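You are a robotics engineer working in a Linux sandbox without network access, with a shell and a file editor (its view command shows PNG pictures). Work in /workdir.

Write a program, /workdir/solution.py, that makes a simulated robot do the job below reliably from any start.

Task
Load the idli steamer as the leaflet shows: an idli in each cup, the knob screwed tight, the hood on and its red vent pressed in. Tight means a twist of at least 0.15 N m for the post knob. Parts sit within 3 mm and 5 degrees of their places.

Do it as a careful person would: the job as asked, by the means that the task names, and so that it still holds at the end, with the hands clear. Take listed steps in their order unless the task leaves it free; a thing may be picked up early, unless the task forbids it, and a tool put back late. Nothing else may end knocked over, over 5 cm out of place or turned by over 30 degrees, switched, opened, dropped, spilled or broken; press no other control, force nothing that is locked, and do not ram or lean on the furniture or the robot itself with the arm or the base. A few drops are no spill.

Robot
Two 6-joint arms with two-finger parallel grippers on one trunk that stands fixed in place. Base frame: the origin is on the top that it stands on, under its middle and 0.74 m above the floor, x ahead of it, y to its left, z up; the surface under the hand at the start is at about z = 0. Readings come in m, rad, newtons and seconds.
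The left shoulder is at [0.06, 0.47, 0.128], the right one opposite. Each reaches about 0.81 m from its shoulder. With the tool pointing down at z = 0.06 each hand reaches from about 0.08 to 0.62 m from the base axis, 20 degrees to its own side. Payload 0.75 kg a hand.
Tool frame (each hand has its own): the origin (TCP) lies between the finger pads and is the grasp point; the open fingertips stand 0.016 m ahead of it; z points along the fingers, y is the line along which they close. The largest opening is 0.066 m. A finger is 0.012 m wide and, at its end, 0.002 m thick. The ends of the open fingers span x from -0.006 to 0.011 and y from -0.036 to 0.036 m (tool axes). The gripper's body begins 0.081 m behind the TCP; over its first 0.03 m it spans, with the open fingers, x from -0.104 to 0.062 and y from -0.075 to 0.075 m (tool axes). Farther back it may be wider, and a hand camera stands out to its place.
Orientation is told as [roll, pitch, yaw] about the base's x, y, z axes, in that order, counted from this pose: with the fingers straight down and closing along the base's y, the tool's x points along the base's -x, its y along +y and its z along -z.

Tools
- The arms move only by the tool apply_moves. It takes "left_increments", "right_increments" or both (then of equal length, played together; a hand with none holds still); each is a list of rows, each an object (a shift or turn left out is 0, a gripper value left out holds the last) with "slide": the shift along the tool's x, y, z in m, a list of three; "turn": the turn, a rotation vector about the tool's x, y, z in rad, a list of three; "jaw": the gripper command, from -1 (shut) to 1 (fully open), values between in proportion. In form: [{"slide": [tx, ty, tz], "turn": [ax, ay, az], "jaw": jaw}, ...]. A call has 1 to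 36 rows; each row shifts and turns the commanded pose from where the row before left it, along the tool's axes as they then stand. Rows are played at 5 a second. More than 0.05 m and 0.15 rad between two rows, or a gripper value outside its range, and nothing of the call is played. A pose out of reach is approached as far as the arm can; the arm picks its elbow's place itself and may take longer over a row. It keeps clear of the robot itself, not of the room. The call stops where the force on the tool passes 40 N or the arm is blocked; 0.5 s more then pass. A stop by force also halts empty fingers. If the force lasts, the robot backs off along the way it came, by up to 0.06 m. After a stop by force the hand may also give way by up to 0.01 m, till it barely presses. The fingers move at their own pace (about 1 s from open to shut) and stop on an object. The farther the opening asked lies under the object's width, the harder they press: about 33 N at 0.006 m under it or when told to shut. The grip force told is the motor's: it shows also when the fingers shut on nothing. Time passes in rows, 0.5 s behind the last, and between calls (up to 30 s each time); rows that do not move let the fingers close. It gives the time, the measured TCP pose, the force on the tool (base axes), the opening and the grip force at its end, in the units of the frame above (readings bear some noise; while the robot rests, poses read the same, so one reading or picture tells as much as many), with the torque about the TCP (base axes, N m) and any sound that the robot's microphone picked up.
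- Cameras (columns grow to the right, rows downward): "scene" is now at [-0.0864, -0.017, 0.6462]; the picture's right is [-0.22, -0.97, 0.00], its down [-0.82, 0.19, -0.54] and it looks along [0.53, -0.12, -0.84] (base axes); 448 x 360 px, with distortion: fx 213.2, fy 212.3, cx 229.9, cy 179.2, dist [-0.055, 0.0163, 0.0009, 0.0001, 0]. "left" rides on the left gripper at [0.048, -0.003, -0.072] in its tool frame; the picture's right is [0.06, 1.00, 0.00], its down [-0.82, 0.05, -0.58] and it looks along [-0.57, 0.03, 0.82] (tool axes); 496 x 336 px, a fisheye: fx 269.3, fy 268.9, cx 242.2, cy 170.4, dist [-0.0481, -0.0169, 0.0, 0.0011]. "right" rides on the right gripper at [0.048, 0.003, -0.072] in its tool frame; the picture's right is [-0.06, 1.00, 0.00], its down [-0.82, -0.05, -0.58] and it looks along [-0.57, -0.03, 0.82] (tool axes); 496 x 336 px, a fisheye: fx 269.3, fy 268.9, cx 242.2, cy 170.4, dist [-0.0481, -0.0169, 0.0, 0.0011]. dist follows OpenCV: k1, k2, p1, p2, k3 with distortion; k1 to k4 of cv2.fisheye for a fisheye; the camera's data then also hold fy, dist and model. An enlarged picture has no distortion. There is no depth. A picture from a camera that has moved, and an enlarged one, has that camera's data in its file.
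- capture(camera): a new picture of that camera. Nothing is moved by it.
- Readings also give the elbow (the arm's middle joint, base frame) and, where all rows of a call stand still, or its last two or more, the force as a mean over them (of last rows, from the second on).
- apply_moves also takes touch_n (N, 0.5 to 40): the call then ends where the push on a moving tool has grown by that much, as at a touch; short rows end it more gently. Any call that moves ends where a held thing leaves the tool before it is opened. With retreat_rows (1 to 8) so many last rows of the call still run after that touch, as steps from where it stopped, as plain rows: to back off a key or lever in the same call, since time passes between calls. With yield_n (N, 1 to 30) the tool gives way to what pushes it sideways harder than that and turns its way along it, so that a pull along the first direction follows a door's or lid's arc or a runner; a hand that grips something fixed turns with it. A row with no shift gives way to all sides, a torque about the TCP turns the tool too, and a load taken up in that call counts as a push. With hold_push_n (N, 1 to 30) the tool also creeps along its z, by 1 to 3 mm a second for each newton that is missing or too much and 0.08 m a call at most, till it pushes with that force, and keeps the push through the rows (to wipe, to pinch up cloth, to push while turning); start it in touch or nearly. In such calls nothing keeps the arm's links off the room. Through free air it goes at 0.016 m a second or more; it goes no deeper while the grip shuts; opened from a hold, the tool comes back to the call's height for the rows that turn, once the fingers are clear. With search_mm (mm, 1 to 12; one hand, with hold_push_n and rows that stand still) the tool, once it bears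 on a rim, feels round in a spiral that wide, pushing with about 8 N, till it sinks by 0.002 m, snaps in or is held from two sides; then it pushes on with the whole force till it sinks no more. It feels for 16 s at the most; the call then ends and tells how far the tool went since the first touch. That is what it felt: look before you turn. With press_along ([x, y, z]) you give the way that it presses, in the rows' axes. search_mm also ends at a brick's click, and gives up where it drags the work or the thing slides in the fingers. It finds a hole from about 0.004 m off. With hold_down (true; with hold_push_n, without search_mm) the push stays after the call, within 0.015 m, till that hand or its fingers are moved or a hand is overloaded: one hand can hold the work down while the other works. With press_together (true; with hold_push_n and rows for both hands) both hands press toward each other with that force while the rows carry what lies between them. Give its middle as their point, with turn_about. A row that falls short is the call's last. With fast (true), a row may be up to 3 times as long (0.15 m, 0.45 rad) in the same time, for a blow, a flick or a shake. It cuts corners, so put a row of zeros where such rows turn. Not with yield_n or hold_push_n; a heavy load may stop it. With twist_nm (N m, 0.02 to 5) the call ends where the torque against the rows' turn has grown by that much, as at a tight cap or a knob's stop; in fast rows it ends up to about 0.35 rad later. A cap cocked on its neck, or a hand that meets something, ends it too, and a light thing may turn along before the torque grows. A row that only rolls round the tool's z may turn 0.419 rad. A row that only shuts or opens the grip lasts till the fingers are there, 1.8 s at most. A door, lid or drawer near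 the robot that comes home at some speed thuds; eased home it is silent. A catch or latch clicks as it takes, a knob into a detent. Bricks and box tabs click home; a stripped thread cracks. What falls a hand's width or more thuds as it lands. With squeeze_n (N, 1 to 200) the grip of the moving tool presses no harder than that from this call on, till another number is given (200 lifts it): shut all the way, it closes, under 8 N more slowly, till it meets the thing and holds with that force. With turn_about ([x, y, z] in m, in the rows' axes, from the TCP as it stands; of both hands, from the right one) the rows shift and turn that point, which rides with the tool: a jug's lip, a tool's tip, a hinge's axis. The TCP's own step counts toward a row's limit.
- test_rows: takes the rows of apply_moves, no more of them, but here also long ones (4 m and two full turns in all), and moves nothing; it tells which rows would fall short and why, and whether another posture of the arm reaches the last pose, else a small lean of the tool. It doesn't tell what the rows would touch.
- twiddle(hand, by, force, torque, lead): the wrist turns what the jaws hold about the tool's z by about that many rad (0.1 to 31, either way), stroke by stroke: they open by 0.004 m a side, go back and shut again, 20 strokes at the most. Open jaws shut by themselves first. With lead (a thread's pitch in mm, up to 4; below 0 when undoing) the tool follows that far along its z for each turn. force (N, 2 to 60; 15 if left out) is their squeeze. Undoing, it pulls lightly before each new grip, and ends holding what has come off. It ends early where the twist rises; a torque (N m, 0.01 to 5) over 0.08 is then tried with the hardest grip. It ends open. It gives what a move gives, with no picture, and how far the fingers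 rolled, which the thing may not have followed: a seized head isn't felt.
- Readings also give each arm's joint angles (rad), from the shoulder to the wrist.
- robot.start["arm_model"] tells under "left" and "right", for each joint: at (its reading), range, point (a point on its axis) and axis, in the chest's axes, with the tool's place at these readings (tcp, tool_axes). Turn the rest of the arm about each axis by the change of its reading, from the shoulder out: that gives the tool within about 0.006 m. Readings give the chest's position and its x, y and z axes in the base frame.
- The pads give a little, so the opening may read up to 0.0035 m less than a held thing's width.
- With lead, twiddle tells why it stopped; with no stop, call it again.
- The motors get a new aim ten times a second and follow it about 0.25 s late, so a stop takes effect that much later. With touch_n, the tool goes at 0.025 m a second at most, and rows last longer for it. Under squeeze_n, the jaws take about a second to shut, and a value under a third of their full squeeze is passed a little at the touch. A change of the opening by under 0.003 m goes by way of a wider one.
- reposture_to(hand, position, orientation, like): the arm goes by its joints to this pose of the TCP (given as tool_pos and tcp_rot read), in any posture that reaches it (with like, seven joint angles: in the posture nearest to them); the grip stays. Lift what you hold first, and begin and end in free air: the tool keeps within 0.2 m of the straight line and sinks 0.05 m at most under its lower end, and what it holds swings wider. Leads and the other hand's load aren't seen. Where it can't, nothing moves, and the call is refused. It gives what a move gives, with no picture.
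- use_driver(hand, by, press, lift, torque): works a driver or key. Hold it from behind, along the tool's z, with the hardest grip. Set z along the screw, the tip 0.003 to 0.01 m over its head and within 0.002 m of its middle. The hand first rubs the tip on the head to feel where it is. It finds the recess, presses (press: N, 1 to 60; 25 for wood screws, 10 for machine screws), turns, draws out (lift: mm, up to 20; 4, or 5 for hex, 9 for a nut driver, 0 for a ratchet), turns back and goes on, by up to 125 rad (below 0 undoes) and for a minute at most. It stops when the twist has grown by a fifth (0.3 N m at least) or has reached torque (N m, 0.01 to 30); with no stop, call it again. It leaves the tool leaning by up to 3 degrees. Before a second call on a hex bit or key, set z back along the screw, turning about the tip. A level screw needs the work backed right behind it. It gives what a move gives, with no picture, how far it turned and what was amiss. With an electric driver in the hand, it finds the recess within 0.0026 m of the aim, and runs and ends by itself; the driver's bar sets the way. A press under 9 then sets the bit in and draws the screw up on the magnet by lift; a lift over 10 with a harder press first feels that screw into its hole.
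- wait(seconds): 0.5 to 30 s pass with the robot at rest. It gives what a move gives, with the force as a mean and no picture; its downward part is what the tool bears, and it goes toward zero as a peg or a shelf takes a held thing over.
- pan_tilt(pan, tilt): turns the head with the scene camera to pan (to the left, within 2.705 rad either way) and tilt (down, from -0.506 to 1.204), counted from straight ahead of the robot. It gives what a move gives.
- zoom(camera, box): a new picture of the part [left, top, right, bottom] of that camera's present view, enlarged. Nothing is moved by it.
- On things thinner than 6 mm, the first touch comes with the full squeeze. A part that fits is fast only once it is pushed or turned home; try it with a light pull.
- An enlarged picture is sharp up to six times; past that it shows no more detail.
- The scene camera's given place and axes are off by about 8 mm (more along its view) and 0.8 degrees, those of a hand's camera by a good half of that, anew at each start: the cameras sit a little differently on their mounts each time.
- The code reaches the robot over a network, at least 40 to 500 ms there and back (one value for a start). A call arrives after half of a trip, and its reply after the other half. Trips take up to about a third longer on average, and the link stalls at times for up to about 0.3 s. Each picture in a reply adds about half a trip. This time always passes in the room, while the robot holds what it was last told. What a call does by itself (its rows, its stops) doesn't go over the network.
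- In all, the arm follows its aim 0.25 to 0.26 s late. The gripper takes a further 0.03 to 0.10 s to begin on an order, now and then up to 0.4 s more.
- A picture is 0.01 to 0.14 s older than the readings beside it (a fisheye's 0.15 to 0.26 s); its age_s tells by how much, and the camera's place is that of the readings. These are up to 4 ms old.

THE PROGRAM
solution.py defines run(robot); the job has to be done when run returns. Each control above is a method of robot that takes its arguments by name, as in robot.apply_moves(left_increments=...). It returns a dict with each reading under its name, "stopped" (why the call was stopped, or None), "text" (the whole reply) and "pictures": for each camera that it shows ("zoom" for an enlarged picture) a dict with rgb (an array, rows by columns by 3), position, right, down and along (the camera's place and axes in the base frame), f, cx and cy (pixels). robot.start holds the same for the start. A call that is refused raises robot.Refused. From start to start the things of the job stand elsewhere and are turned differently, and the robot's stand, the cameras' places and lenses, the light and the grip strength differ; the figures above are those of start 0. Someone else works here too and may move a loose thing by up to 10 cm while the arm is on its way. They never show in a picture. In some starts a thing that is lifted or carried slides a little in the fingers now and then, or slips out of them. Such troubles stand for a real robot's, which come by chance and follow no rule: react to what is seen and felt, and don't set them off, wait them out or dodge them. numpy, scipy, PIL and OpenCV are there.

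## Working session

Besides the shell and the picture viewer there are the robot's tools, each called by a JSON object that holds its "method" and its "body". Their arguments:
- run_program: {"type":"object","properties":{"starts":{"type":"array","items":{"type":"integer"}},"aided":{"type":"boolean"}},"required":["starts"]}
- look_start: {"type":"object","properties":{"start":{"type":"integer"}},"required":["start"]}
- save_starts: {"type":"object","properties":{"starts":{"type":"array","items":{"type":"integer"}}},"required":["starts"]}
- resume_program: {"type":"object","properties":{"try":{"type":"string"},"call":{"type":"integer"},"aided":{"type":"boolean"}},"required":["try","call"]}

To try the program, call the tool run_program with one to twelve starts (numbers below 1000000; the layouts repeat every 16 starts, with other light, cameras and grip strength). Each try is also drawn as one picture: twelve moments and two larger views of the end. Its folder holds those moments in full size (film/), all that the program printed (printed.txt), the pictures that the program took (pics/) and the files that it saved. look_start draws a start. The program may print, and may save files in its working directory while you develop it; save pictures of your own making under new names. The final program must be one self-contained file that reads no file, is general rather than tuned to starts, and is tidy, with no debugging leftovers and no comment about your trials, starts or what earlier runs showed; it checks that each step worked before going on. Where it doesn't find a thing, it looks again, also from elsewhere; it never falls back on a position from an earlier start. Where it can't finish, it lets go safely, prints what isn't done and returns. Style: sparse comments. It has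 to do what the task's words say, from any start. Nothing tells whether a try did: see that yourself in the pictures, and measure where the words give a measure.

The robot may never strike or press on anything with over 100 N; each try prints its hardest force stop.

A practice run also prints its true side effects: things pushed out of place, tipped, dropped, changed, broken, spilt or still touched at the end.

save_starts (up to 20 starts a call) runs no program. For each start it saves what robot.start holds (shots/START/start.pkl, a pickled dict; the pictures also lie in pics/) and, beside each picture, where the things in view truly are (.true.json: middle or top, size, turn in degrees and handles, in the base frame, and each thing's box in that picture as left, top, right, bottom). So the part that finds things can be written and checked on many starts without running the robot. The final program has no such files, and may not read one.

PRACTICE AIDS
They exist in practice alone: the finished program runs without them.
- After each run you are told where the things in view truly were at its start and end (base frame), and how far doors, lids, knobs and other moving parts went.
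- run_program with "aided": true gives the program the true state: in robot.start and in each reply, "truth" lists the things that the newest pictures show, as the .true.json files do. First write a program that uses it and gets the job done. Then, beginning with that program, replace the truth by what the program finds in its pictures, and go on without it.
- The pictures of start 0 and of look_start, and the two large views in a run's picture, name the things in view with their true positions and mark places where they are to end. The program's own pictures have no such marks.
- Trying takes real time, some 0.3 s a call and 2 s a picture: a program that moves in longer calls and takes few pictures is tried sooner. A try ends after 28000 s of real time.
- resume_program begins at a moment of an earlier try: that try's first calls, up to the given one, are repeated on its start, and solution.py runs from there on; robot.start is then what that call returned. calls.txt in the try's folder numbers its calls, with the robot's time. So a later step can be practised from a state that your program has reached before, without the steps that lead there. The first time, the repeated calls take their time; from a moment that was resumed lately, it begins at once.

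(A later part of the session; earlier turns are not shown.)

```bash
cd /workdir && cat src/p4_arm.py src/p5_plan.py
```

```text
# --------------------------------------------------------------------- arm

class Trouble(Exception):
    pass


SLIDING = np.array([2.2, 7.5, 6.3, 3.5, 3., 2.5]) * MM     # how far a moving joint trails its command
STICKING = np.array([6., 11., 9., 7.5, 8., 6.5]) * MM      # how far the command must lead to start it
SUBSETS = [list(c) for n in range(1, 7) for c in itertools.combinations(range(6), n)]
OPEN = .066


class Arm:
    """One arm, driven joint by joint with its friction and sag made up for.

    error holds the joints' zero errors, the misplacement of the arm's foot and that of its camera.
    """

    def __init__(self, robot, side):
        self.robot, self.side = robot, side
        self.foot = shift(*SHOULDER[side])
        self.error = np.zeros(18)
        self.read(robot.start)
        self.mount = inv(self.foot @ forward(self.q)) @ stated_pose(robot.start['pictures'][side])
        self.command, self.bias = self.q.copy(), np.zeros(6)
        self.load = self.grip = None

    def read(self, reply):
        self.reply = reply
        self.width = reply[self.side + '_width']
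        q = np.delete(reply[self.side + '_joint angles'], 2) * ([-1, 1, 1, -1, 1, -1] if self.side == 'left' else 1)
        T = shift(*reply[self.side + '_tool_pos'])
        T[:3, :3] = Rotation.from_euler('xyz', reply[self.side + '_tcp_rot']).as_matrix()
        other = inverse(inv(self.foot) @ T @ DOWN)
        self.q = (q + other) / 2 if np.abs(other - q).max() < .02 else q

    def tool(self, q=None, error=None):
        error = self.error if error is None else error
        return self.foot @ step(error[6:12]) @ forward((self.q if q is None else q) + error[:6])

    def lens(self, error=None):
        return self.mount @ step((self.error if error is None else error)[12:])

    def joints(self, T):
        return inverse(inv(self.foot @ step(self.error[6:12])) @ T) - self.error[:6]

    def call(self, rows, **options):
        for i in range(0, len(rows), 36):
            self.read(self.robot.apply_moves(**{self.side + '_increments': rows[i:i + 36]}, **options))
            if self.reply['stopped']:
                self.resync()
                return False
        return True

    def resync(self):
        self.command, self.bias = self.q.copy(), np.zeros(6)

    def play(self, commands, jaw=None, **options):
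        T = forward(np.vstack([self.command, commands]))
        rows = [{'slide': d[:3].tolist(), 'turn': d[3:].tolist()} for d in gap(inv(T[:-1]) @ T[1:])]
        if jaw is not None:
            rows[0]['jaw'] = jaw
        self.command = commands[-1]
        return self.call(rows, **options)

    def follow(self, path, free=True, **options):
        """Runs through the joint readings in path, a row each. free: nothing is touched on the way."""
        way, turned, last, commands = np.zeros(6), self.q.copy(), self.q, []
        for q in path:
            now = np.where(np.abs(q - last) > 4e-4, np.sign(q - last), way)
            turned = np.where(now != way, last, turned)
            way, last = now, np.where(np.abs(q - last) > 4e-4, q, last)
            commands.append(q + self.bias + SLIDING * way)
        if not self.play(np.array(commands), **options):
            return False
        lead = self.command - self.q
        if free:
            slid = np.abs(path[-1] - turned) > .008
            self.bias = np.where(slid, .2 * self.bias + .8 * (lead - SLIDING * way),
                                 np.clip(self.bias, lead - STICKING, lead + STICKING))
        return True

    def paced(self, path, speed):
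        """Rows along a joint path that ease in and out."""
        T = forward(path)
        spin = np.arccos(np.clip(((T[1:, :3, :3] * T[:-1, :3, :3]).sum((1, 2)) - 1) / 2, -1, 1))
        rate = min(.55, 4 * speed + .1)
        cost = np.max([norm(np.diff(T[:, :3, 3], axis=0)) / speed, spin / rate,
                       np.abs(np.diff(path, axis=0)).max(1) / (1.6 * rate)], 0)
        along = np.r_[0, np.cumsum(cost + 1e-9)]
        ease = min(4, int(along[-1] * 5))
        pace = np.convolve(np.ones(int(np.ceil(along[-1] * 5))), np.ones(ease + 1))
        at = np.cumsum(pace) / pace.sum() * along[-1]
        return np.array([np.interp(at, along, column) for column in path.T]).T

    def straight(self, *goals):
        """Joint paths of straight moves from here through the goals."""
        poses = [self.tool(), *goals]
        return [self.joints(between(A, B, np.linspace(0, 1, 12))) for A, B in zip(poses, poses[1:])]

    def slide(self, *goals, speed=.06, **options):
        legs = self.straight(*goals)
        if not all(smooth(leg) for leg in legs):
            raise Trouble('a straight move is out of reach')
        return self.follow(np.vstack([self.paced(leg, speed) for leg in legs]), **options)

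    def settle(self, goal, point, slack, tries=7):
        """Nudges single joints till the tool's point and axes are within slack (across, up, angle) of goal."""
        weight = 1 / np.repeat(slack, [2, 1, 3])

        def miss(q):
            T = self.tool(q)
            return weight * np.r_[put(goal, point) - put(T, point), gap(goal @ inv(T))[3:]]

        for attempt in range(tries):
            e = miss(self.q)
            if norm(e) < 1 + .08 * attempt:
                return True
            J = np.array([(e - miss(self.q + d * 1e-4)) / 1e-4 for d in np.eye(6)]).T
            options = []
            for some in SUBSETS:
                A, d = J[:, some], np.zeros(6)
                d[some] = np.linalg.solve(A.T @ A + 2e3 * np.eye(len(some)), A.T @ e)
                d = np.sign(d) * np.maximum(np.abs(d), STICKING - SLIDING)
                options.append((np.sum((J @ d - e) ** 2) + np.sum((A * .0015) ** 2), d))
            d = min(options, key=lambda option: option[0])[1]
            before, way = self.q, np.sign(d)
            if not self.play(np.tile(before + d + self.bias + SLIDING * way, (2, 1))):
                return False
            slid = (self.q - before) * way > .0015
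            lead = self.command - self.q - SLIDING * way
            self.bias = np.clip(np.where(slid, .3 * self.bias + .7 * lead, self.bias + .002 * way),
                                self.bias - .006, self.bias + .006)
        return norm(miss(self.q)) < 1.6

    def jaws(self, width, **options):
        return self.call([{'jaw': float(np.clip(2 * width / OPEN - 1, -1, 1))}, {}], **options)

    def picture(self, points=None):
        """A picture from this hand, enlarged round the given points."""
        pose = self.tool() @ self.lens()
        wide = Cam(self.robot.start['pictures'][self.side], pose)
        box = None if points is None else wide.box(points)
        if box is None:
            cam = Cam(self.robot.capture(camera=self.side)['pictures'][self.side], pose)
        else:
            cam = Cam(self.robot.zoom(camera=self.side, box=box)['pictures']['zoom'], pose)
        for finger in finger_hulls(self.width):
            cam.cover(put(self.tool(), finger))
        return cam


def smooth(path):
    return bool(np.isfinite(path).all() and np.abs(np.diff(path, axis=0)).max() < .7
                and (path > LOW + [0, 0, .3, 0, .08, 0]).all() and (path < HIGH).all())


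# ---------------------------------------------------------------- clearance

def block(near, far, pitch=9):
    """Points on the faces between two rectangles, each given as (x0, x1, y0, y1, z) in mm."""
    near, far = np.array(near, float), np.array(far, float)
    size = np.abs([max(near[1] - near[0], far[1] - far[0]), max(near[3] - near[2], far[3] - far[2]), far[4] - near[4]])
    u = np.stack(np.meshgrid(*[np.linspace(0, 1, int(s / pitch) + 2) for s in size]), -1).reshape(-1, 3)
    u = u[((u == 0) | (u == 1)).any(1)]
    r = near + u[:, 2:] * (far - near)
    return np.c_[r[:, 0] + u[:, 0] * (r[:, 1] - r[:, 0]), r[:, 2] + u[:, 1] * (r[:, 3] - r[:, 2]), r[:, 4]] * MM


FINGER = np.vstack([block((-5, 5, 0, 1.5, 16), (-10, 8, 1.5, 7.5, 1), 5), block((-12, 10, 2, 10, -6), (-27, 20, 5, 25, -45), 12),
                    block((-22, 20, 5, 25, -57), (-20, 20, 5, 25, -68), 14)])
BODY = np.vstack([block((-17, 17, -75, 75, -70), (-19, 19, -75, 75, -92), 12), block((-31, 31, -35, 35, -88), (-40, 16, -20, 20, -130), 14),
                  block((30, 42, -3, 3, -79), (30, 42, -3, 3, -85)),
                  put(shift(.048, 0, -.072) @ turn('y', rad(-35)), block((-7, 7, -7, 7, 2), (-7, 7, -7, 7, -14))),
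                  put(shift(-.0825, 0, -.1046) @ turn('y', rad(25)), block((-21, 21, -21, 21, 0), (-21, 21, -21, 21, -23), 11)),
                  block((-62, -45, -12, 12, -112), (-62, -45, -12, 12, -128), 12)])
FIXTURES = [(0, 0, .055, .05), (0, 0, .035, 1.)] + [
    column for x, y, _ in SHOULDER.values() for column in ((x, y, .1, .02), (x, y, .065, .15), (x - .11, y, .07, .075))]
LEAFLET_LEAN, LEAFLET_HEIGHT = rad(26), .27


def finger_points(width):
    side = FINGER + [.003, width / 2, 0]
    return side, side * [1, -1, 1]


def finger_hulls(width):
    side = block((-5, 5, 0, 1.5, 16), (-30, 21, 7, 30, -56), 6) + [.003, width / 2, 0]
    return side, side * [1, -1, 1]


class Space:
    """What the arms must keep clear of: upright columns (x, y, radius, top) and leaning leaflets (x, y0, y1)."""

    def __init__(self, columns, leaflets):
        self.columns, self.leaflets = np.array(FIXTURES + list(columns), float), leaflets

    def distance(self, X, reach):
        """How far each point is from the nearest obstacle; exact up to reach."""
        x, y, z = X.reshape(-1, 3).T.astype(np.float32)
        d = z + .002
        for x0, y0, y1 in self.leaflets:
            k = np.flatnonzero(x > x0 - reach)
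            face = (x0 - x[k]) * np.cos(LEAFLET_LEAN) + z[k] * np.sin(LEAFLET_LEAN)
            d[k] = np.minimum(d[k], outside(outside(face, z[k] - LEAFLET_HEIGHT), np.maximum(y0 - y[k], y[k] - y1)))
        index, ceiling = np.arange(len(d)), np.inf
        for cx, cy, r, top in sorted(self.columns.tolist(), key=lambda column: -column[3]):
            if top < ceiling - .015:
                ceiling, k = top, np.flatnonzero(z < top + reach)
                x, y, z, index = x[k], y[k], z[k], index[k]
            k = np.flatnonzero((np.abs(x - cx) < r + reach) & (np.abs(y - cy) < r + reach))
            d[index[k]] = np.minimum(d[index[k]], outside(np.hypot(x[k] - cx, y[k] - cy) - r, z[k] - top))
        return d.reshape(X.shape[:-1])

    def margin(self, arm, q, width, least=0., load=None):
        """Clearance of each posture, as a share of the room that its tightest point should have."""
        tool = arm.tool(q)
        points = np.vstack([*finger_points(width), BODY] + ([] if load is None else [load]))
        wanted = np.maximum(np.clip(.002 + .11 * (.016 - points[:, 2]), .002, .012), least)
        share = (self.distance(put(tool, points), .025) / wanted).min(-1)
        wrist = put(tool, [[0, 0, -.145], [0, 0, -.17], [0, 0, -.2]])
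        fore = put(arm.foot @ elbow(q), np.outer(np.linspace(.1, .28, 7), [1, 0, 0]))
        return np.minimum(share, ((self.distance(np.concatenate([wrist, fore], -2), .07) - .036) / .018).min(-1))

    def cost(self, arm, poses, width):
        """poses: for each candidate the tool poses that it passes through."""
        q = arm.joints(poses)
        cost = strain(q).max(-1)
        cost[~(np.abs(np.diff(q, axis=-2)).max((-1, -2)) < 1.2)] = np.inf
        fit = np.isfinite(cost)
        if fit.any():
            share = self.margin(arm, q[fit].reshape(-1, 6), width).reshape(fit.sum(), -1).min(-1)
            cost[fit] += np.where(share > .3, 3 / np.clip(share, .3, 1.6) ** 2 - 3 / 1.6 ** 2, np.inf)
        return cost

    def route(self, arm, goal, width, load=None):
        """Joint paths up, across and down to goal, as low as there is room for."""
        start, best = arm.tool(), (0, None)
        z0, z1 = start[2, 3], goal[2, 3]
        for height in [min(z0, z1), *np.arange(min(z0, z1) + .025, .43, .025)]:
            ends = [next((T for T in shift(0, 0, np.linspace(max(height - z, 0), 0, 6)) @ P
                          if np.isfinite(strain(arm.joints(T)))), P) for P, z in ((start, z0), (goal, z1))]
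            up, _, down = arm.straight(*ends, goal)
            for across in crossings(arm, up[-1], down[0], height):
                if all(map(smooth, (up, across, down))):
                    share = self.margin(arm, across, width, .015, load)
                    # The ends may be tighter than is asked of the way between them.
                    near = [np.clip(s + 12 * norm(arm.tool(across)[:, :3, 3] - P[:3, 3]) + .6 * norm(across - q), .05, 1)
                            for s, P, q in ((.8 * share[0], start, up[0]), (.8 * share[-1], goal, down[-1]))]
                    score = (share / np.minimum(*near)).min()
                    if score > best[0]:
                        best = score, [leg for leg in (up, across, down) if np.ptp(leg, axis=0).max() > 1e-3]
                    if score >= 1:
                        return best[1]
        if best[0] < .55:
            raise Trouble('no clear way for the %s arm' % arm.side)
        return best[1]


def outside(a, b):
    return np.sqrt(np.maximum(a, 0) ** 2 + np.maximum(b, 0) ** 2) + np.minimum(np.maximum(a, b), 0)


def crossings(arm, q0, q1, height):
    """Ways from one posture to another: swinging round the shoulder, joint by joint, and drawn in on the way."""
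    u = np.linspace(0, 1, 25)[:, None]
    ends = []
    for T in arm.tool(np.array([q0, q1])):
        x, y, z = T[:3, 3] - arm.foot[:3, 3]
        yaw, tilt, roll = Rotation.from_matrix((T @ DOWN)[:3, :3]).as_euler('ZYX')
        ends.append(np.array([np.arctan2(y, x), np.hypot(x, y), z, wrap(yaw - np.arctan2(y, x)), tilt, roll]))
    for inward in (0, .08, .16):
        az, r, z, yaw, tilt, roll = (ends[0] + u * (ends[1] - ends[0])).T
        arc = np.minimum(1, 1.6 * np.sin(np.pi * u[:, 0])) * (inward > 0)
        r, z = r - inward * arc, z + arc * np.maximum(height - arm.foot[2, 3] - z, 0)
        yield arm.joints(arm.foot @ turn('z', az) @ shift(r, 0, z) @ turn('z', yaw) @ turn('y', tilt) @ turn('x', roll) @ DOWN)
        if not inward:
            yield q0 + u * (q1 - q0)
```

```bash
cd /workdir && cat src/p6_job.py
```

```text
# ------------------------------------------------- knowing where things are

class Thing:
    def __init__(self, kind, T):
        self.kind, self.T = kind, T
        self.fixed = kind is DISH       # part of the steamer by now
        self.missing, self.failed = False, []

    @property
    def place(self):
        return self.T[:3, 3]

    def hull(self, pad=0.):
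        hull = self.kind.hull
        if self.kind is MOULD:
            hull = np.vstack([hull * [1.09, 1.09, 1], hull * [.85, .85, 0], circle(24) * .0144 + [0, 0, HUB * MM]])
        return put(self.T, hull + pad * unit(hull * [1, 1, 0]))

    def columns(self, pad=0.):
        if lean(self.T) > .3:
            X = self.hull()
            return [(*X.mean(0)[:2], norm(X - X.mean(0)).max() + pad, X[:, 2].max() + pad)]
        return [(*put(self.T, [x, y, top / 2])[:2], r + pad, self.T[2, 3] + top + pad) for x, y, r, top in self.kind.columns]


AREA = np.array([.27, -.13, 0]), np.array([.36, .51])
PARK = {'left': shift(.3, .42, .3) @ DOWN, 'right': shift(.3, -.47, .3) @ DOWN}
ARM_ERROR = np.r_[[.04] * 6, [.005] * 3, [.01] * 3, [.006] * 3, [.008] * 3]
HEAD_ERROR = np.r_[.008, .008, .012, [.014] * 3]
ON_TABLE = (.02, .02, .002, .01, .01, .2)
ANYWHERE = (.03, .03, .03, .08, .08, .2)


class World:
    """The arms, the things on the table and the cameras' calibration."""

    def __init__(self, robot):
        self.robot = robot
        self.left, self.right = self.arms = Arm(robot, 'left'), Arm(robot, 'right')
        self.things, self.leaflets, self.sightings, self.marks = [], [], [], []
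        self.head, self.head_error = None, np.zeros(6)
        self.clutter, self.bare = [], np.zeros((0, 3))
        self.pad = .022

    def all(self, kind, fixed=None):
        return [t for t in self.things if t.kind is kind and fixed in (None, t.fixed)]

    def one(self, kind):
        return next(iter(self.all(kind)), None)

    def space(self, *without, extra=()):
        skip = [*without, *(arm.load for arm in self.arms)]
        return Space([c for t in [*self.things, *extra] if t not in skip and not t.missing for c in t.columns(self.pad)] + self.clutter,
                     [(x - self.pad, y0 - self.pad, y1 + self.pad) for x, y0, y1 in self.leaflets])

    def go(self, arm, goal, speed=.16):
        load = None
        if arm.load:
            load = put(arm.grip, np.vstack([circle(24) * r + [x, y, 0] for x, y, r, _ in arm.load.kind.columns]))
        legs = self.space().route(arm, goal, arm.width, load)
        if legs and not arm.follow(np.vstack([arm.paced(leg, speed) for leg in legs])):
            raise Trouble('the %s arm was stopped: %s' % (arm.side, arm.reply['stopped']))

    def park(self, arm):
        if norm(arm.tool()[:3, 3] - PARK[arm.side][:3, 3]) > .06:
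            if not self.things and arm.tool()[2, 3] < .29:
                arm.follow(arm.paced(arm.q - np.outer([0, .17], [0, 1, 0, 0, 0, 0]), .15))
            self.go(arm, PARK[arm.side])

    def overview(self):
        """The whole work area from the head, pieced together from enlarged pictures."""
        if self.head is None:
            self.robot.pan_tilt(pan=-.08, tilt=1.02)
            picture = self.robot.capture(camera='scene')['pictures']['scene']
            self.head = Cam(picture, stated_pose(picture))
        corners = np.array([AREA[0] + [*(AREA[1] * s), 0] for s in itertools.product((-1, 1), (-1, 1))] + [[.58, 0, .19]])
        uv = np.clip(self.head.project(corners), 3, self.head.size - 3)
        edge = np.ptp(uv, axis=0) / (3, 2)
        zoom = 3.4
        whole = dict(f=self.head.f[0] * zoom, rgb=np.zeros((*((np.ptp(uv, axis=0)[::-1] + 24) * zoom).astype(int), 3), np.uint8))
        whole['cx'], whole['cy'] = (self.head.centre - uv.min(0) + 12) * zoom
        for cell in itertools.product(range(3), range(2)):
            low = uv.min(0) + edge * cell
            tile = self.robot.zoom(camera='scene', box=[int(v) for v in np.r_[low - 2, low + edge + 2]])['pictures']['zoom']
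            k = whole['f'] / tile['f']
            warp = np.array([[k, 0, whole['cx'] - k * tile['cx']], [0, k, whole['cy'] - k * tile['cy']]])
            cv2.warpAffine(tile['rgb'], warp, whole['rgb'].shape[1::-1], whole['rgb'], cv2.INTER_LINEAR, cv2.BORDER_TRANSPARENT)
        return Cam(whole, self.head.pose @ step(self.head_error))

    def find_leaflets(self, cam):
        """The leaflets stand behind the things, each on a long edge between table and paper."""
        x, y = np.arange(self.one(DISH).place[0] + .1, .75, .002), np.arange(-.66, .66, .004)
        rgb, seen = cam.read(cam.project(np.stack(np.broadcast_arrays(x[:, None], y, 0.), -1)))
        table = np.median(np.log(cam.read(cam.project(grid([.2, 0, 0], .15, .01)))[0] + 4), 0)
        colour = np.log(rgb + 4) - table
        pale = colour[..., 2] - colour[..., 0]
        paper = cv2.blur(ramp(pale, .1, .2) * ramp(colour[..., 1], -.1, .05) * seen, (5, 1))
        wood = cv2.blur(ramp(np.abs(pale), .16, .08) * seen, (5, 1))
        edge = np.roll(paper, -2, 0) * np.roll(wood, 4, 0)
        edge[:4] = edge[-8:] = 0
        self.leaflets = []
        for _ in range(2):
            row = cv2.blur(edge, (1, 3)).sum(1).argmax()
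            on = cv2.blur(paper[row + 1:row + 6].max(0)[None], (9, 1))[0] > .5
            runs = [r for r in np.split(np.arange(len(y)), np.flatnonzero(np.diff(on)) + 1) if on[r[0]]]
            run = max(runs, key=lambda r: edge[row, r].sum(), default=[])
            if edge[row, run].sum() > 10:
                self.leaflets.append((x[row], y[run[0]], y[run[-1]] if y[run[-1]] < .3 else .8))
                edge[:, max(run[0] - 5, 0):run[-1] + 5] = 0

    def vacant(self, places, radius, *without):
        """Whether something that wide can stand at each of the places."""
        free = np.ones(len(places), bool)
        for x, y, r, _ in self.space(*without).columns:
            free &= norm(places[:, :2] - [x, y]) > r - self.pad + radius
        for x, y0, y1 in self.leaflets:
            free &= (places[:, 0] < x - radius) | (places[:, 1] < y0 - .12) | (places[:, 1] > y1 + radius)
        return free

    def detect(self, cam, kind, middle, half, count):
        """Poses of up to count things of that kind that stand free on the table."""
        loose = self.all(kind, fixed=False) + [t for t in self.things if t.kind in (CAKE, KNOB, VENT) and not t.fixed]
        found, others = [], [(t.kind.shape, t.T) for t in self.things if t.kind in (DISH, MOULD) and t not in loose]
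        radius = .7 * kind.columns[0, 2]
        for score, place in seek(cam, kind, middle, half, 2 * count + 2, lambda places: self.vacant(places, radius, *loose)):
            T = mould_pose(cam, place) if kind is MOULD else shift(*place)
            prior = ANYWHERE if self.pad > .01 and kind in (DISH, MOULD) else (.01, .01, .004, .02, .02, .2)
            fit = Fit([cam], kind.shape, T, [6, 4, 2] if kind in (DISH, MOULD) else [3, 2], prior, others)
            worth = (score + fit.share) / 2
            if kind is HOOD:
                worth = (worth + Fit([cam], GLASS, fit.T, [6, 3, 2], (.004, .004, .004, .01, .01, 1), others).share) / 2
            if score > .3 and worth > .42:
                found.append((worth, fit))
        return [fit for _, fit in sorted(found, key=lambda f: -f[0])[:count]]

    def survey(self):
        """Looks over the table from the head and brings the loose things up to date."""
        for arm in self.arms:
            self.park(arm)
        cam, self.clutter = self.overview(), []
        for kind, total in ((DISH, 1), (MOULD, 3), (HOOD, 1), (KNOB, 1), (VENT, 1), (CAKE, 9)):
            if kind is HOOD and not self.leaflets and self.one(DISH):
                self.find_leaflets(cam)
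            if kind is KNOB:
                self.mask(cam, [t for t in self.things if t.fixed or t.kind is HOOD and not t.missing])
            wanted = total - len(self.all(kind, fixed=True))
            fits = self.detect(cam, kind, *AREA, wanted) if wanted else []
            for thing, fit in self.match(kind, fits, total):
                if kind in (DISH, MOULD) and self.pad > .01:
                    self.note('head', np.zeros(6), thing, cam, fit)
        self.map_table(cam)

    def map_table(self, cam):
        """Finds how much bare table lies round each place, and the small things that are no parts."""
        pitch = .003
        places = grid(*AREA, pitch)
        places = places.reshape(-1, len(np.unique(places[:, 0])), 3)
        light = np.log(cam.read(cam.project(places))[0] + 4)
        hue, shade = np.diff(light), light.mean(-1)
        odd = norm(cv2.blur(hue - np.median(hue[norm(places - [.2, 0, 0]) < .2], 0), (3, 3))) > .1
        odd |= np.abs(shade - cv2.GaussianBlur(shade, (0, 0), 2)) > .13
        odd = cv2.morphologyEx(odd.astype(np.uint8), cv2.MORPH_OPEN, np.ones((2, 2)))
        room = cv2.distanceTransform(1 - odd, cv2.DIST_L2, 5) * pitch
        self.bare = np.dstack([places[..., :2], room])[::7, ::7].reshape(-1, 3)
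        count, blobs = cv2.connectedComponents(odd)
        for X in (places[blobs == i] for i in range(1, count)):
            middle, radius = X.mean(0), norm(X - X.mean(0)).max()
            if len(X) > 40 and radius < .04 and self.vacant(middle[None], 0)[0]:
                self.clutter.append((*middle[:2], radius, .022))

    def mask(self, cam, things):
        for thing in things:
            cam.cover(thing.hull())
            if thing.kind is DISH:
                cam.cover(put(thing.T, np.vstack([circle(8) * .006, circle(8) * .004 + [0, 0, STUD_TOP * MM]])), 0)

    def match(self, kind, fits, total):
        """Hands the poses found to the nearest known things, the rest to missing or new ones."""
        free, pairs = [t for t in self.all(kind, fixed=False) if all(t is not arm.load for arm in self.arms)], []
        for fit in sorted(fits, key=lambda f: min([norm(t.place - f.T[:3, 3]) for t in free if not t.missing], default=9)):
            thing = min(free, key=lambda t: min(norm(t.place - fit.T[:3, 3]), .025 if t.missing else 9), default=None)
            if (thing is None or not thing.missing and norm(thing.place - fit.T[:3, 3]) > .025) and len(self.all(kind)) < total:
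                thing = Thing(kind, fit.T)
                self.things.append(thing)
            elif thing is None:
                continue
            else:
                free.remove(thing)
            thing.T, thing.missing = shift(*fit.T[:2, 3], 0) @ turn('z', heading(fit.T)), False
            pairs.append((thing, fit))
        return pairs

    def note(self, who, q, thing, cam, fit):
        """Keeps a sighting of the dish or a mould on the table for the calibration."""
        if thing not in self.marks:
            self.marks.append(thing)
        spread = 2 * inv(fit.information + np.eye(6)) + np.diag(np.square([4e-4] * 3 + [.002] * 3))
        self.sightings.append((who, q, self.marks.index(thing), inv(fit.T) @ cam.pose, np.linalg.cholesky(inv(spread)).T))

    def solve(self):
        """Finds the errors of both arms and of the head that best explain the sightings."""
        who, q, mark, seen, root = map(np.array, zip(*self.sightings))
        start = np.array([[*t.place[:2], heading(t.T)] for t in self.marks]).ravel()

        def residuals(x):
            eyes, marks = np.tile(self.head.pose @ step(x[36:42]), (len(who), 1, 1)), x[42:].reshape(-1, 3)
            poses = (shift(marks[:, 0], marks[:, 1]) @ turn('z', marks[:, 2]))[mark]
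            for arm, error in zip(self.arms, (x[:18], x[18:36])):
                own, fingers = who == arm.side, (who == arm.side) & (mark < 0)
                eyes[own] = arm.tool(q[own], error) @ arm.lens(error)
                poses[fingers] = arm.tool(q[fingers], error)
            r = (root @ gap(seen @ inv(eyes) @ poses)[..., None]).ravel()
            return np.r_[r / (1 + (r / 2.5) ** 2) ** .25, x[:42] / np.r_[ARM_ERROR, ARM_ERROR, HEAD_ERROR], (x[42:] - start) / .1]

        result = least_squares(residuals, np.r_[self.left.error, self.right.error, self.head_error, start], x_scale=.01, max_nfev=15)
        self.left.error, self.right.error, self.head_error = np.split(result.x[:42], [18, 36])
        for thing, (x, y, yaw) in zip(self.marks, result.x[42:].reshape(-1, 3)):
            thing.T = shift(x, y) @ turn('z', yaw)
        return result.fun[:6 * len(who)].reshape(-1, 6)

    def view(self, arm, thing, yaw, tilt):
        """Brings the hand's camera as near to the thing as is safe, from a side counted from the arm's own."""
        toward = thing.place - arm.foot[:3, 3]
        reach = np.arange(.2, .42, .02)
        poses = (shift(*thing.place + [0, 0, .025]) @ hand(np.arctan2(toward[1], toward[0]) + rad(yaw), rad(tilt))
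                 @ shift(-.048 + .276 * reach, 0, .072 - .961 * reach))
        good = np.flatnonzero(self.space().cost(arm, np.stack([poses, poses], 1), OPEN) < 2)
        if len(good):
            self.go(arm, poses[good[0]])
        return len(good) > 0

    def find_fingers(self, arm, cams):
        """Where the fingers are in the hand's pictures tells how its camera sits."""
        shape, lens = fingers_shape(arm.width), arm.lens()
        for cam in cams:
            cam.pose, cam.blind = lens, Cam(self.robot.start['pictures'][arm.side], lens).blind
        X, _, out, _ = shape.outline(lens[:3, 3])
        moves = np.array(list(itertools.product(np.arange(-14, 15, 1.), repeat=3)))[::3, None] * MM
        dark = cv2.GaussianBlur(np.mean([tint(cam.rgb, 'dark') for cam in cams], 0) ** 2, (0, 0), 1.5)
        inner, outer = (dark[tuple(np.clip(cams[0].project(X[::3] + out[::3] * side + moves), 0, cams[0].size - 1).astype(int).T[::-1])]
                        for side in (-.0012, .0012))
        fit = Fit(cams, shape, shift(*moves[(inner - outer).sum(0).argmax(), 0]), [6, 4, 3, 2, 2], [.004] * 3 + [.006] * 3)
        if fit.share > .4:
            spread = 8 * inv(fit.information + np.eye(6)) + np.diag(np.square([1e-4] * 3 + [.004] * 3))
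            self.sightings.append((arm.side, np.zeros(6), -1, inv(fit.T) @ lens, np.linalg.cholesky(inv(spread)).T))
        return fit

    def study(self, arm, cam, first):
        """Fits the dish and the moulds in one picture of a hand and updates the calibration."""
        for thing in sorted(self.marks, key=lambda t: t is not first):
            cam.pose = arm.tool() @ arm.lens()
            if cam.read(cam.project(thing.hull()))[1].mean() < .45 or norm(thing.place - cam.pose[:3, 3]) > .45:
                continue
            guess = thing.T
            if sum(s[0] == arm.side for s in self.sightings) < 6:
                found = seek(cam, thing.kind, thing.place, .06 if thing is first else .03)
                guess = shift(*found[0][1] - thing.place) @ guess if found else guess
            others = [(t.kind.shape, t.T) for t in self.marks if t is not thing]
            fit = Fit([cam], thing.kind.shape, guess, [9, 7, 5, 4, 3, 2, 2], ANYWHERE, others)
            if fit.share > .6 and fit.count > 40:
                self.note(arm.side, arm.q, thing, cam, fit)
                if thing is first:
                    self.solve()

    def find_post(self, cams):
        """How the three-sided post is turned."""
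        dish = self.one(DISH)
        centred = shift(*dish.place)
        for cam in cams:
            cam.pose = inv(Fit([cam], DISH.shape, centred, [7, 5, 4, 3, 2, 2], (.01, .01, .01, .02, .02, .001)).T) @ cam.pose
        fits = [Fit(cams, POST, turn('z', yaw), [3, 2, 2], [1e-4] * 3 + [.001, .001, .3]) for yaw in rad(np.arange(0, 120, 10))]
        best = max(fits, key=lambda fit: fit.share)
        dish.T = centred @ turn('z', wrap(heading(best.T), 2 * np.pi / 3))

    def tour(self, arm, views):
        shots = []
        for thing, yaw, tilt in views:
            if self.view(arm, thing, yaw, tilt):
                cam = arm.picture()
                shots.append((thing, arm.q, cam))
                self.study(arm, cam, thing)
        self.find_fingers(arm, [copy.copy(cam) for _, _, cam in shots])
        self.solve()
        self.park(arm)
        return shots

    def calibrate(self):
        """Both hands look at the dish and the moulds from several sides."""
        self.things, self.sightings, self.marks, self.pad = [], [], [], .022
        self.survey()
        if len(self.marks) < 4:
            raise Trouble('the dish and the three moulds were not all found')
        dish = self.one(DISH)
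        near, middle, far = sorted(self.all(MOULD), key=lambda t: norm(t.place - SHOULDER['right']))
        self.tour(self.left, ((far, 0, 20), (middle, 45, 0), (middle, -35, 35), (near, 30, 35), (near, -40, 5)))
        shots = self.tour(self.right, ((dish, 0, 0), (dish, -60, 10), (dish, -25, 40), (dish, 40, 30), (near, 35, 10),
                                       (middle, 0, 35), (near, -30, 35), (dish, 110, -15)))
        known, self.pad = [t.T for t in self.marks], 0.
        self.survey()
        if any(norm(t.place - T[:3, 3]) > .012 for t, T in zip(self.marks, known)):
            raise Trouble('something was moved while the cameras were checked')
        for thing, T in zip(self.marks, known):
            thing.T = T
        for _, q, cam in shots:
            cam.pose = self.right.tool(q) @ self.right.lens()
        self.find_post([cam for thing, _, cam in shots if thing is dish])
```

```bash
cd /workdir && cat src/p7_work.py src/p8_steps.py
```

```text
# ------------------------------------------------------- taking and putting

YAWS = rad(np.arange(0, 360, 7.5))
THIRDS = rad([0, 120, 240])
SQUEEZE = {CAKE: 10, MOULD: 200, KNOB: 20, VENT: 200, HOOD: 200}
HOVER = {CAKE: .05, MOULD: .085, KNOB: .05, VENT: .05, HOOD: .06}
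SPIRAL = np.vstack([np.zeros(3), .002 * circle(6), .004 * circle(10)])


def up(height, T):
    return shift(0, 0, height) @ T


def back(T, way):
    return T @ shift(0, 0, -way)


def opening(kind, spare):
    return min(kind.width + spare, OPEN)


def grasps(kind, tilts):
    """Tool poses in the part's own frame, by tilt and yaw."""
    return back(shift(*kind.middle) @ hand(YAWS, rad(tilts)[:, None]), kind.depth)


def passes(G, way, rise):
    """The poses that a hand goes through at G: drawn back along the fingers, there, and lifted."""
    return np.stack([back(G, way), back(G, way / 2), G, up(rise / 2, G), up(rise, G)], -3)


class Hands(World):

    def screens(self, thing):
        """What may hide the thing from a hand's camera."""
        return [(t.kind.shape, t.T) for t in self.things if t is not thing and not t.missing and norm(t.place - thing.place) < .2]

    def look(self, arm, thing, doubt=.025):
        """Measures the pose of a loose thing from where the hand is."""
        kind, guess = thing.kind, thing.T
        cam = arm.picture(thing.hull(doubt))
        if doubt > .01:
            found = seek(cam, kind, thing.place, doubt)
            if not found:
                return False
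            guess = shift(*found[0][1] - thing.place) @ guess
        tip, spin = .07 if kind is CAKE else .004, .1 if kind is MOULD else .001
        fit = Fit([cam], kind.shape, guess, narrowing(cam, guess[:3, 3], .006 if kind is MOULD else .004),
                  (.008, .008, .003 if kind is CAKE else .0012, tip, tip, spin), self.screens(thing), shift(*kind.middle))
        if fit.share > .55:
            thing.T = fit.T
        return fit.share > .55

    def pick_cost(self, arm, thing, tilts, extra=()):
        kind = thing.kind
        cost = self.space(thing, extra=extra).cost(arm, passes(thing.T @ grasps(kind, tilts), HOVER[kind], .03), opening(kind, .013))
        for yaw in thing.failed:
            cost += 3 * ramp(np.abs(wrap(YAWS + heading(thing.T) - yaw, np.pi)), .9, 0)
        return cost

    def put_cost(self, arm, thing, target, tilts, rise):
        """By tilt and grasp yaw, for the best of the turns that the part may be given at target."""
        kind = thing.kind
        cost = self.space(thing).cost(arm, passes(target @ grasps(kind, tilts), .03, rise), opening(kind, .008))
        if kind is MOULD and target[2, 3] > .01:
            return np.tile(cost.reshape(len(tilts), 3, -1).min(1), 3)
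        return cost.min(1, keepdims=True)

    def choose(self, arm, thing, tilts, later):
        """The best grasp, given what each would cost later on."""
        cost = self.pick_cost(arm, thing, tilts) + later
        if not np.isfinite(cost).any():
            raise Trouble('no room to grasp the ' + thing.kind.name)
        return grasps(thing.kind, tilts)[np.unravel_index(cost.argmin(), cost.shape)]

    def take(self, arm, thing, tilts, later):
        kind = thing.kind
        for _ in range(3):
            grasp, before = self.choose(arm, thing, tilts, later), thing.place
            self.go(arm, back(thing.T @ grasp, HOVER[kind]))
            if not self.look(arm, thing):
                thing.missing = True
                raise Trouble('the %s is not where it was' % kind.name)
            if norm(thing.place - before) < .01:
                break
        goal = thing.T @ grasp
        thing.failed.append(heading(goal @ DOWN))
        arm.jaws(opening(kind, .013))
        arm.slide(back(goal, .012))
        arm.slide(goal, speed=.04, free=False)
        if not arm.settle(goal, [0, 0, kind.depth], (.001, .001, .025)) and norm((arm.tool() - goal)[:3, 3]) > .003:
            arm.slide(back(goal, .04), free=False)
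            raise Trouble('the fingers did not get round the ' + kind.name)
        arm.jaws(0, squeeze_n=SQUEEZE[kind])
        arm.load, arm.grip = thing, inv(arm.tool()) @ thing.T
        arm.grip[1, 3] -= put(arm.grip, kind.middle)[1]
        self.check_grip(arm)
        arm.slide(up(.025, arm.tool()))
        self.look_at_load(arm)
        thing.failed, thing.fixed = [], False

    def check_grip(self, arm):
        thing = arm.load
        thing.T = arm.tool() @ arm.grip
        if abs(arm.width + .001 - thing.kind.width) > .005:
            arm.load, thing.missing, thing.fixed = None, True, False
            raise Trouble('the %s is not in the fingers' % thing.kind.name)

    def look_at_load(self, arm):
        """Measures how the load lies in the fingers."""
        self.check_grip(arm)
        thing, kind = arm.load, arm.load.kind
        cam = arm.picture(thing.hull(.012))
        pivot = inv(arm.grip) @ shift(0, 0, kind.depth)
        prior = (.004, .0007, .004, .015, .04 if kind is CAKE else .1, .015)
        fits = [Fit([cam], kind.shape, thing.T, narrowing(cam, thing.place, doubt), prior, pivot=pivot) for doubt in (.002, .006)]
        fit = max(fits, key=lambda f: f.share)
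        if fit.share > .45 and kind is not KNOB:
            thing.T, arm.grip = fit.T, inv(arm.tool()) @ fit.T
        return fit.share > .45

    def bring(self, arm, target, rise, turns=YAWS):
        """Carries the load to rise above target; returns the best of the turns about target's axis."""
        poses = target @ turn('z', turns)
        cost = self.space().cost(arm, passes(poses @ inv(arm.grip), .03, rise), opening(arm.load.kind, .008))
        if not np.isfinite(cost).any():
            raise Trouble('no room to put the %s down' % arm.load.kind.name)
        self.go(arm, up(rise, poses[cost.argmin()] @ inv(arm.grip)))
        self.look_at_load(arm)
        return turn('z', turns[cost.argmin()])

    def aim(self, arm, T, slack):
        """Moves the load to T, closely."""
        arm.slide(T @ inv(arm.grip), speed=.05)
        arm.settle(T @ inv(arm.grip), arm.grip[:3, 3], slack)
        self.check_grip(arm)

    def lower(self, arm, T, speed=.04):
        """Moves the load toward T, in touch with something; returns how far it stays above."""
        arm.slide(T @ inv(arm.grip), speed=speed, free=False)
        self.check_grip(arm)
        return arm.load.place[2] - T[2, 3]

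    def release(self, arm, way=.03):
        thing, arm.load = arm.load, None
        arm.jaws(opening(thing.kind, .008))
        arm.slide(back(arm.tool(), way))

    def set_down(self, arm, spot):
        thing = arm.load
        spot = spot @ self.bring(arm, spot, .03)
        self.lower(arm, up(-.002, spot))
        self.release(arm)
        thing.T = shift(*thing.place[:2]) @ turn('z', heading(thing.T))

    def spots(self, thing, near):
        """Free places on the table, the nearest to near first."""
        radius = thing.kind.columns[0, 2] + .028
        places = self.bare[self.bare[:, 2] > radius] * [1, 1, 0]
        places = places[self.vacant(places, radius, thing)]
        return shift(*places[np.argsort(norm(places - near))].T)

    def relay(self, thing, tilts, extra=()):
        """Moves a thing to where the right hand can grasp it with one of the tilts."""
        anyhow = np.arange(-30, 61, 10)
        for arm in sorted(self.arms, key=lambda arm: norm(thing.place - arm.foot[:3, 3]) + .1 * (arm is self.left)):
            pick = self.pick_cost(arm, thing, anyhow)
            for spot in self.spots(thing, [.25, -.08, 0])[:120 * (pick.min() < 12):3]:
                stand_in = Thing(thing.kind, spot)
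                if self.pick_cost(self.right, stand_in, tilts, extra).min() < 1.5:
                    later = self.put_cost(arm, thing, spot, anyhow, .03)
                    if later.min() < 1.5 and (pick + later).min() < 14:
                        self.park(self.left if arm is self.right else self.right)
                        self.take(arm, thing, anyhow, later)
                        self.set_down(arm, spot)
                        self.park(self.left)
                        return
        raise Trouble('the %s cannot be brought within reach' % thing.kind.name)


# ------------------------------------------------------------------ the job

class Job(Hands):

    def __init__(self, robot):
        super().__init__(robot)
        self.tiers = []

    def find(self, kind):
        """The loose things of a kind."""
        if not any(not t.missing for t in self.all(kind, fixed=False)):
            self.survey()
        found = [t for t in self.all(kind, fixed=False) if not t.missing]
        if not found:
            raise Trouble('no %s was found' % kind.name)
        return found

    def resight(self, arm, part):
        """Measures where the steamer stands by one of its parts."""
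        cam = arm.picture(None if part.kind is DISH else part.hull(.012))
        others = self.screens(part)
        fit = Fit([cam], POST if part.kind is DISH else part.kind.shape, part.T, narrowing(cam, part.place, .007),
                  (.006, .006, .003, .008, .008, .05 if part.kind is MOULD else .002), others, shift(*part.kind.middle))
        if fit.share < .55:
            return False
        moved = shift(*put(fit.T, part.kind.middle) - put(part.T, part.kind.middle))
        for thing in self.things:
            if thing.fixed:
                thing.T = moved @ thing.T
        part.T = part.T @ turn('z', heading(inv(part.T) @ fit.T))
        return True

    def inspect(self, yaw=-25, tilt=25):
        dish = self.one(DISH)
        if not (self.view(self.right, dish, yaw, tilt) and self.resight(self.right, dish)):
            raise Trouble('the dish is not where it was')

    def thread(self, arm, seat, top, depth, slack):
        """Lowers the load by depth into or over what it meets at the height top above seat."""
        for offset in SPIRAL:
            there = shift(*offset) @ seat
            self.aim(arm, up(top + .0025, there), slack)
            if self.lower(arm, up(top - depth, there), speed=.02) < depth / 2:
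                return there
            self.lower(arm, up(top + .006, there))
            self.look_at_load(arm)
        raise Trouble('the %s does not go on' % arm.load.kind.name)

    def stack_mould(self):
        arm, dish, tilts = self.right, self.one(DISH), np.arange(35, 56, 5)
        height = (COLLAR + HUB * len(self.tiers)) * MM
        top = STUD_TOP * MM - height
        later = self.put_cost(arm, self.find(MOULD)[0], up(height, dish.T), tilts, top + .015)
        mould = min(self.find(MOULD), key=lambda t: norm(t.place - SHOULDER['right']))
        if norm(mould.place - SHOULDER['right']) > .735 or not (self.pick_cost(arm, mould, tilts) + later).min() < later.min() + 3:
            self.relay(mould, tilts)
        self.inspect()
        self.take(arm, mould, tilts, later)
        seat = up(height, dish.T)
        seat = seat @ self.bring(arm, seat, top + .015, THIRDS)
        seat = self.thread(arm, seat, top, .012, (.0006, .001, .012))
        if self.lower(arm, up(-.002, seat)) > .004:
            self.lower(arm, up(-.012, seat))
        self.release(arm, .06)
        mould.T, mould.fixed = seat, True
        self.tiers.append(mould)
        self.resight(arm, mould)

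    def cups(self):
        return [self.tiers[-1].T @ shift(*(cup + [0, 0, CUP_FLOOR]) * MM) for cup in CUPS]

    def full_stack(self):
        """Stand-ins for the steamer when it is loaded."""
        top = up((COLLAR + 2 * HUB) * MM, self.one(DISH).T)
        return [Thing(MOULD, top)] + [Thing(CAKE, top @ shift(*(cup + [0, 0, CUP_FLOOR]) * MM)) for cup in CUPS]

    def fill_cup(self):
        arm, mould, tilts = self.right, self.tiers[-1], np.arange(-25, 26, 5)
        loose = self.find(CAKE)
        empty = [i for i, cup in enumerate(self.cups()) if all(norm(t.place - cup[:3, 3]) > .02 for t in self.all(CAKE, fixed=True))]
        index, later = max(((i, self.put_cost(arm, loose[0], self.cups()[i], tilts, .035)) for i in empty), key=lambda o: o[1].min())
        # Those that the growing stack will hem in go first.
        costs = [(self.pick_cost(arm, t, tilts) + later).min() - min(self.pick_cost(arm, t, tilts[::2], self.full_stack()).min(), 8)
                 for t in loose]
        idli = loose[np.argmin(costs)]
        if not np.isfinite(min(costs)):
            self.relay(idli, tilts[[later.argmin()]])
        self.take(arm, idli, tilts, later)
        outward = unit(self.cups()[index][:3, 3] - mould.place) * [1, 1, 0]
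        turned = self.bring(arm, shift(*.006 * outward) @ self.cups()[index], .035)
        self.resight(arm, mould)
        seat = self.cups()[index] @ turned
        arm.slide(up(.008, shift(*.004 * outward) @ seat) @ inv(arm.grip))
        self.aim(arm, up(.002, shift(*.0005 * outward) @ seat), (.0008, .001, .04))
        self.release(arm, .04)
        idli.T, idli.fixed = seat, True
        self.look(arm, idli, .008)

    def make_room(self):
        """The knob and the vent are moved now if the loaded steamer would be in the way of taking them."""
        for kind, tilts in ((KNOB, np.zeros(1)), (VENT, np.arange(0, 31, 10))):
            thing = self.find(kind)[0]
            extra = self.full_stack() + ([Thing(HOOD, up(LEDGE * MM, self.one(DISH).T))] if kind is VENT else [])
            if self.pick_cost(self.right, thing, tilts, extra).min() > 4:
                self.relay(thing, tilts, extra)

    def screw_knob(self):
        arm, knob, tilts = self.right, self.find(KNOB)[0], np.zeros(1)
        dish = self.one(DISH)
        later = self.put_cost(arm, knob, up(STUD_TOP * MM, dish.T), tilts, .035)
        if not (self.pick_cost(arm, knob, tilts) + later).min() < 12:
            self.relay(knob, tilts)
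        self.take(arm, knob, tilts, later)
        turned = self.bring(arm, up(STUD_TOP * MM, dish.T), .035)
        self.resight(arm, self.tiers[-1])
        seat = up(STUD_TOP * MM, dish.T) @ turned
        self.aim(arm, up(.003, seat), (.0005, .001, .012))
        self.lower(arm, up(-.006, seat), speed=.015)
        for _ in range(3):
            arm.read(self.robot.twiddle(hand=arm.side, by=20, force=15, torque=.25, lead=2.4))
            arm.resync()
            if arm.reply['stopped']:
                break
        self.release(arm, .04)
        knob.T, knob.fixed = up((COLLAR + 3 * HUB) * MM, dish.T), True
        self.look(arm, knob, .008)

    def put_hood(self):
        arm, hood, dish, tilts = self.right, self.find(HOOD)[0], self.one(DISH), np.arange(40, 61, 5)
        rise = .165
        later = self.put_cost(arm, hood, up(LEDGE * MM, dish.T), tilts, rise)
        self.inspect()
        self.take(arm, hood, tilts, later)
        seat = up(LEDGE * MM, dish.T)
        seat = seat @ self.bring(arm, seat, rise)
        self.aim(arm, up(.03, seat), (.001, .002, .01))
        self.look_at_load(arm)
        self.aim(arm, up(.012, seat), (.0006, .001, .01))
        self.lower(arm, up(-.001, seat), speed=.02)
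        self.release(arm, .06)
        hood.T, hood.fixed = seat, True
        self.resight(arm, hood)

    def press_vent(self):
        arm, vent, hood, tilts = self.right, self.find(VENT)[0], self.one(HOOD), np.arange(0, 31, 10)
        later = self.put_cost(arm, vent, up(.176, hood.T), tilts, .03)
        if not (self.pick_cost(arm, vent, tilts) + later).min() < 12:
            self.relay(vent, tilts)
        self.take(arm, vent, tilts, later)
        turned = self.bring(arm, up(.176, hood.T), .03)
        self.resight(arm, hood)
        seat = self.thread(arm, up(.1663, hood.T) @ turned, .0097, .008, (.0005, .001, .015))
        for push in (.005, .015, .03):
            self.lower(arm, up(-push, seat), speed=.02)
        self.lower(arm, seat)
        self.release(arm, .04)
        vent.T, vent.fixed = seat, True
        self.look(arm, vent, .008)

    def recover(self):
        for arm in self.arms:
            if arm.load:
                self.check_grip(arm)
                self.set_down(arm, self.spots(arm.load, [.25, -.08, 0])[0])
            arm.jaws(OPEN)
        if self.marks:
            self.survey()

    def attempt(self, action):
        for left in range(4, -1, -1):
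            try:
                return action()
            except Trouble as trouble:
                print('%s; %s' % (trouble, 'trying again' if left else 'giving up'))
                self.recover()
                if not left:
                    raise

    def steps(self):
        tier = [self.stack_mould] + [self.fill_cup] * 3
        return [self.calibrate, self.make_room] + tier * 3 + [self.screw_knob, self.put_hood, self.press_vent]


def run(robot):
    job = Job(robot)
    for action in job.steps():
        job.attempt(action)
    job.park(job.right)
```

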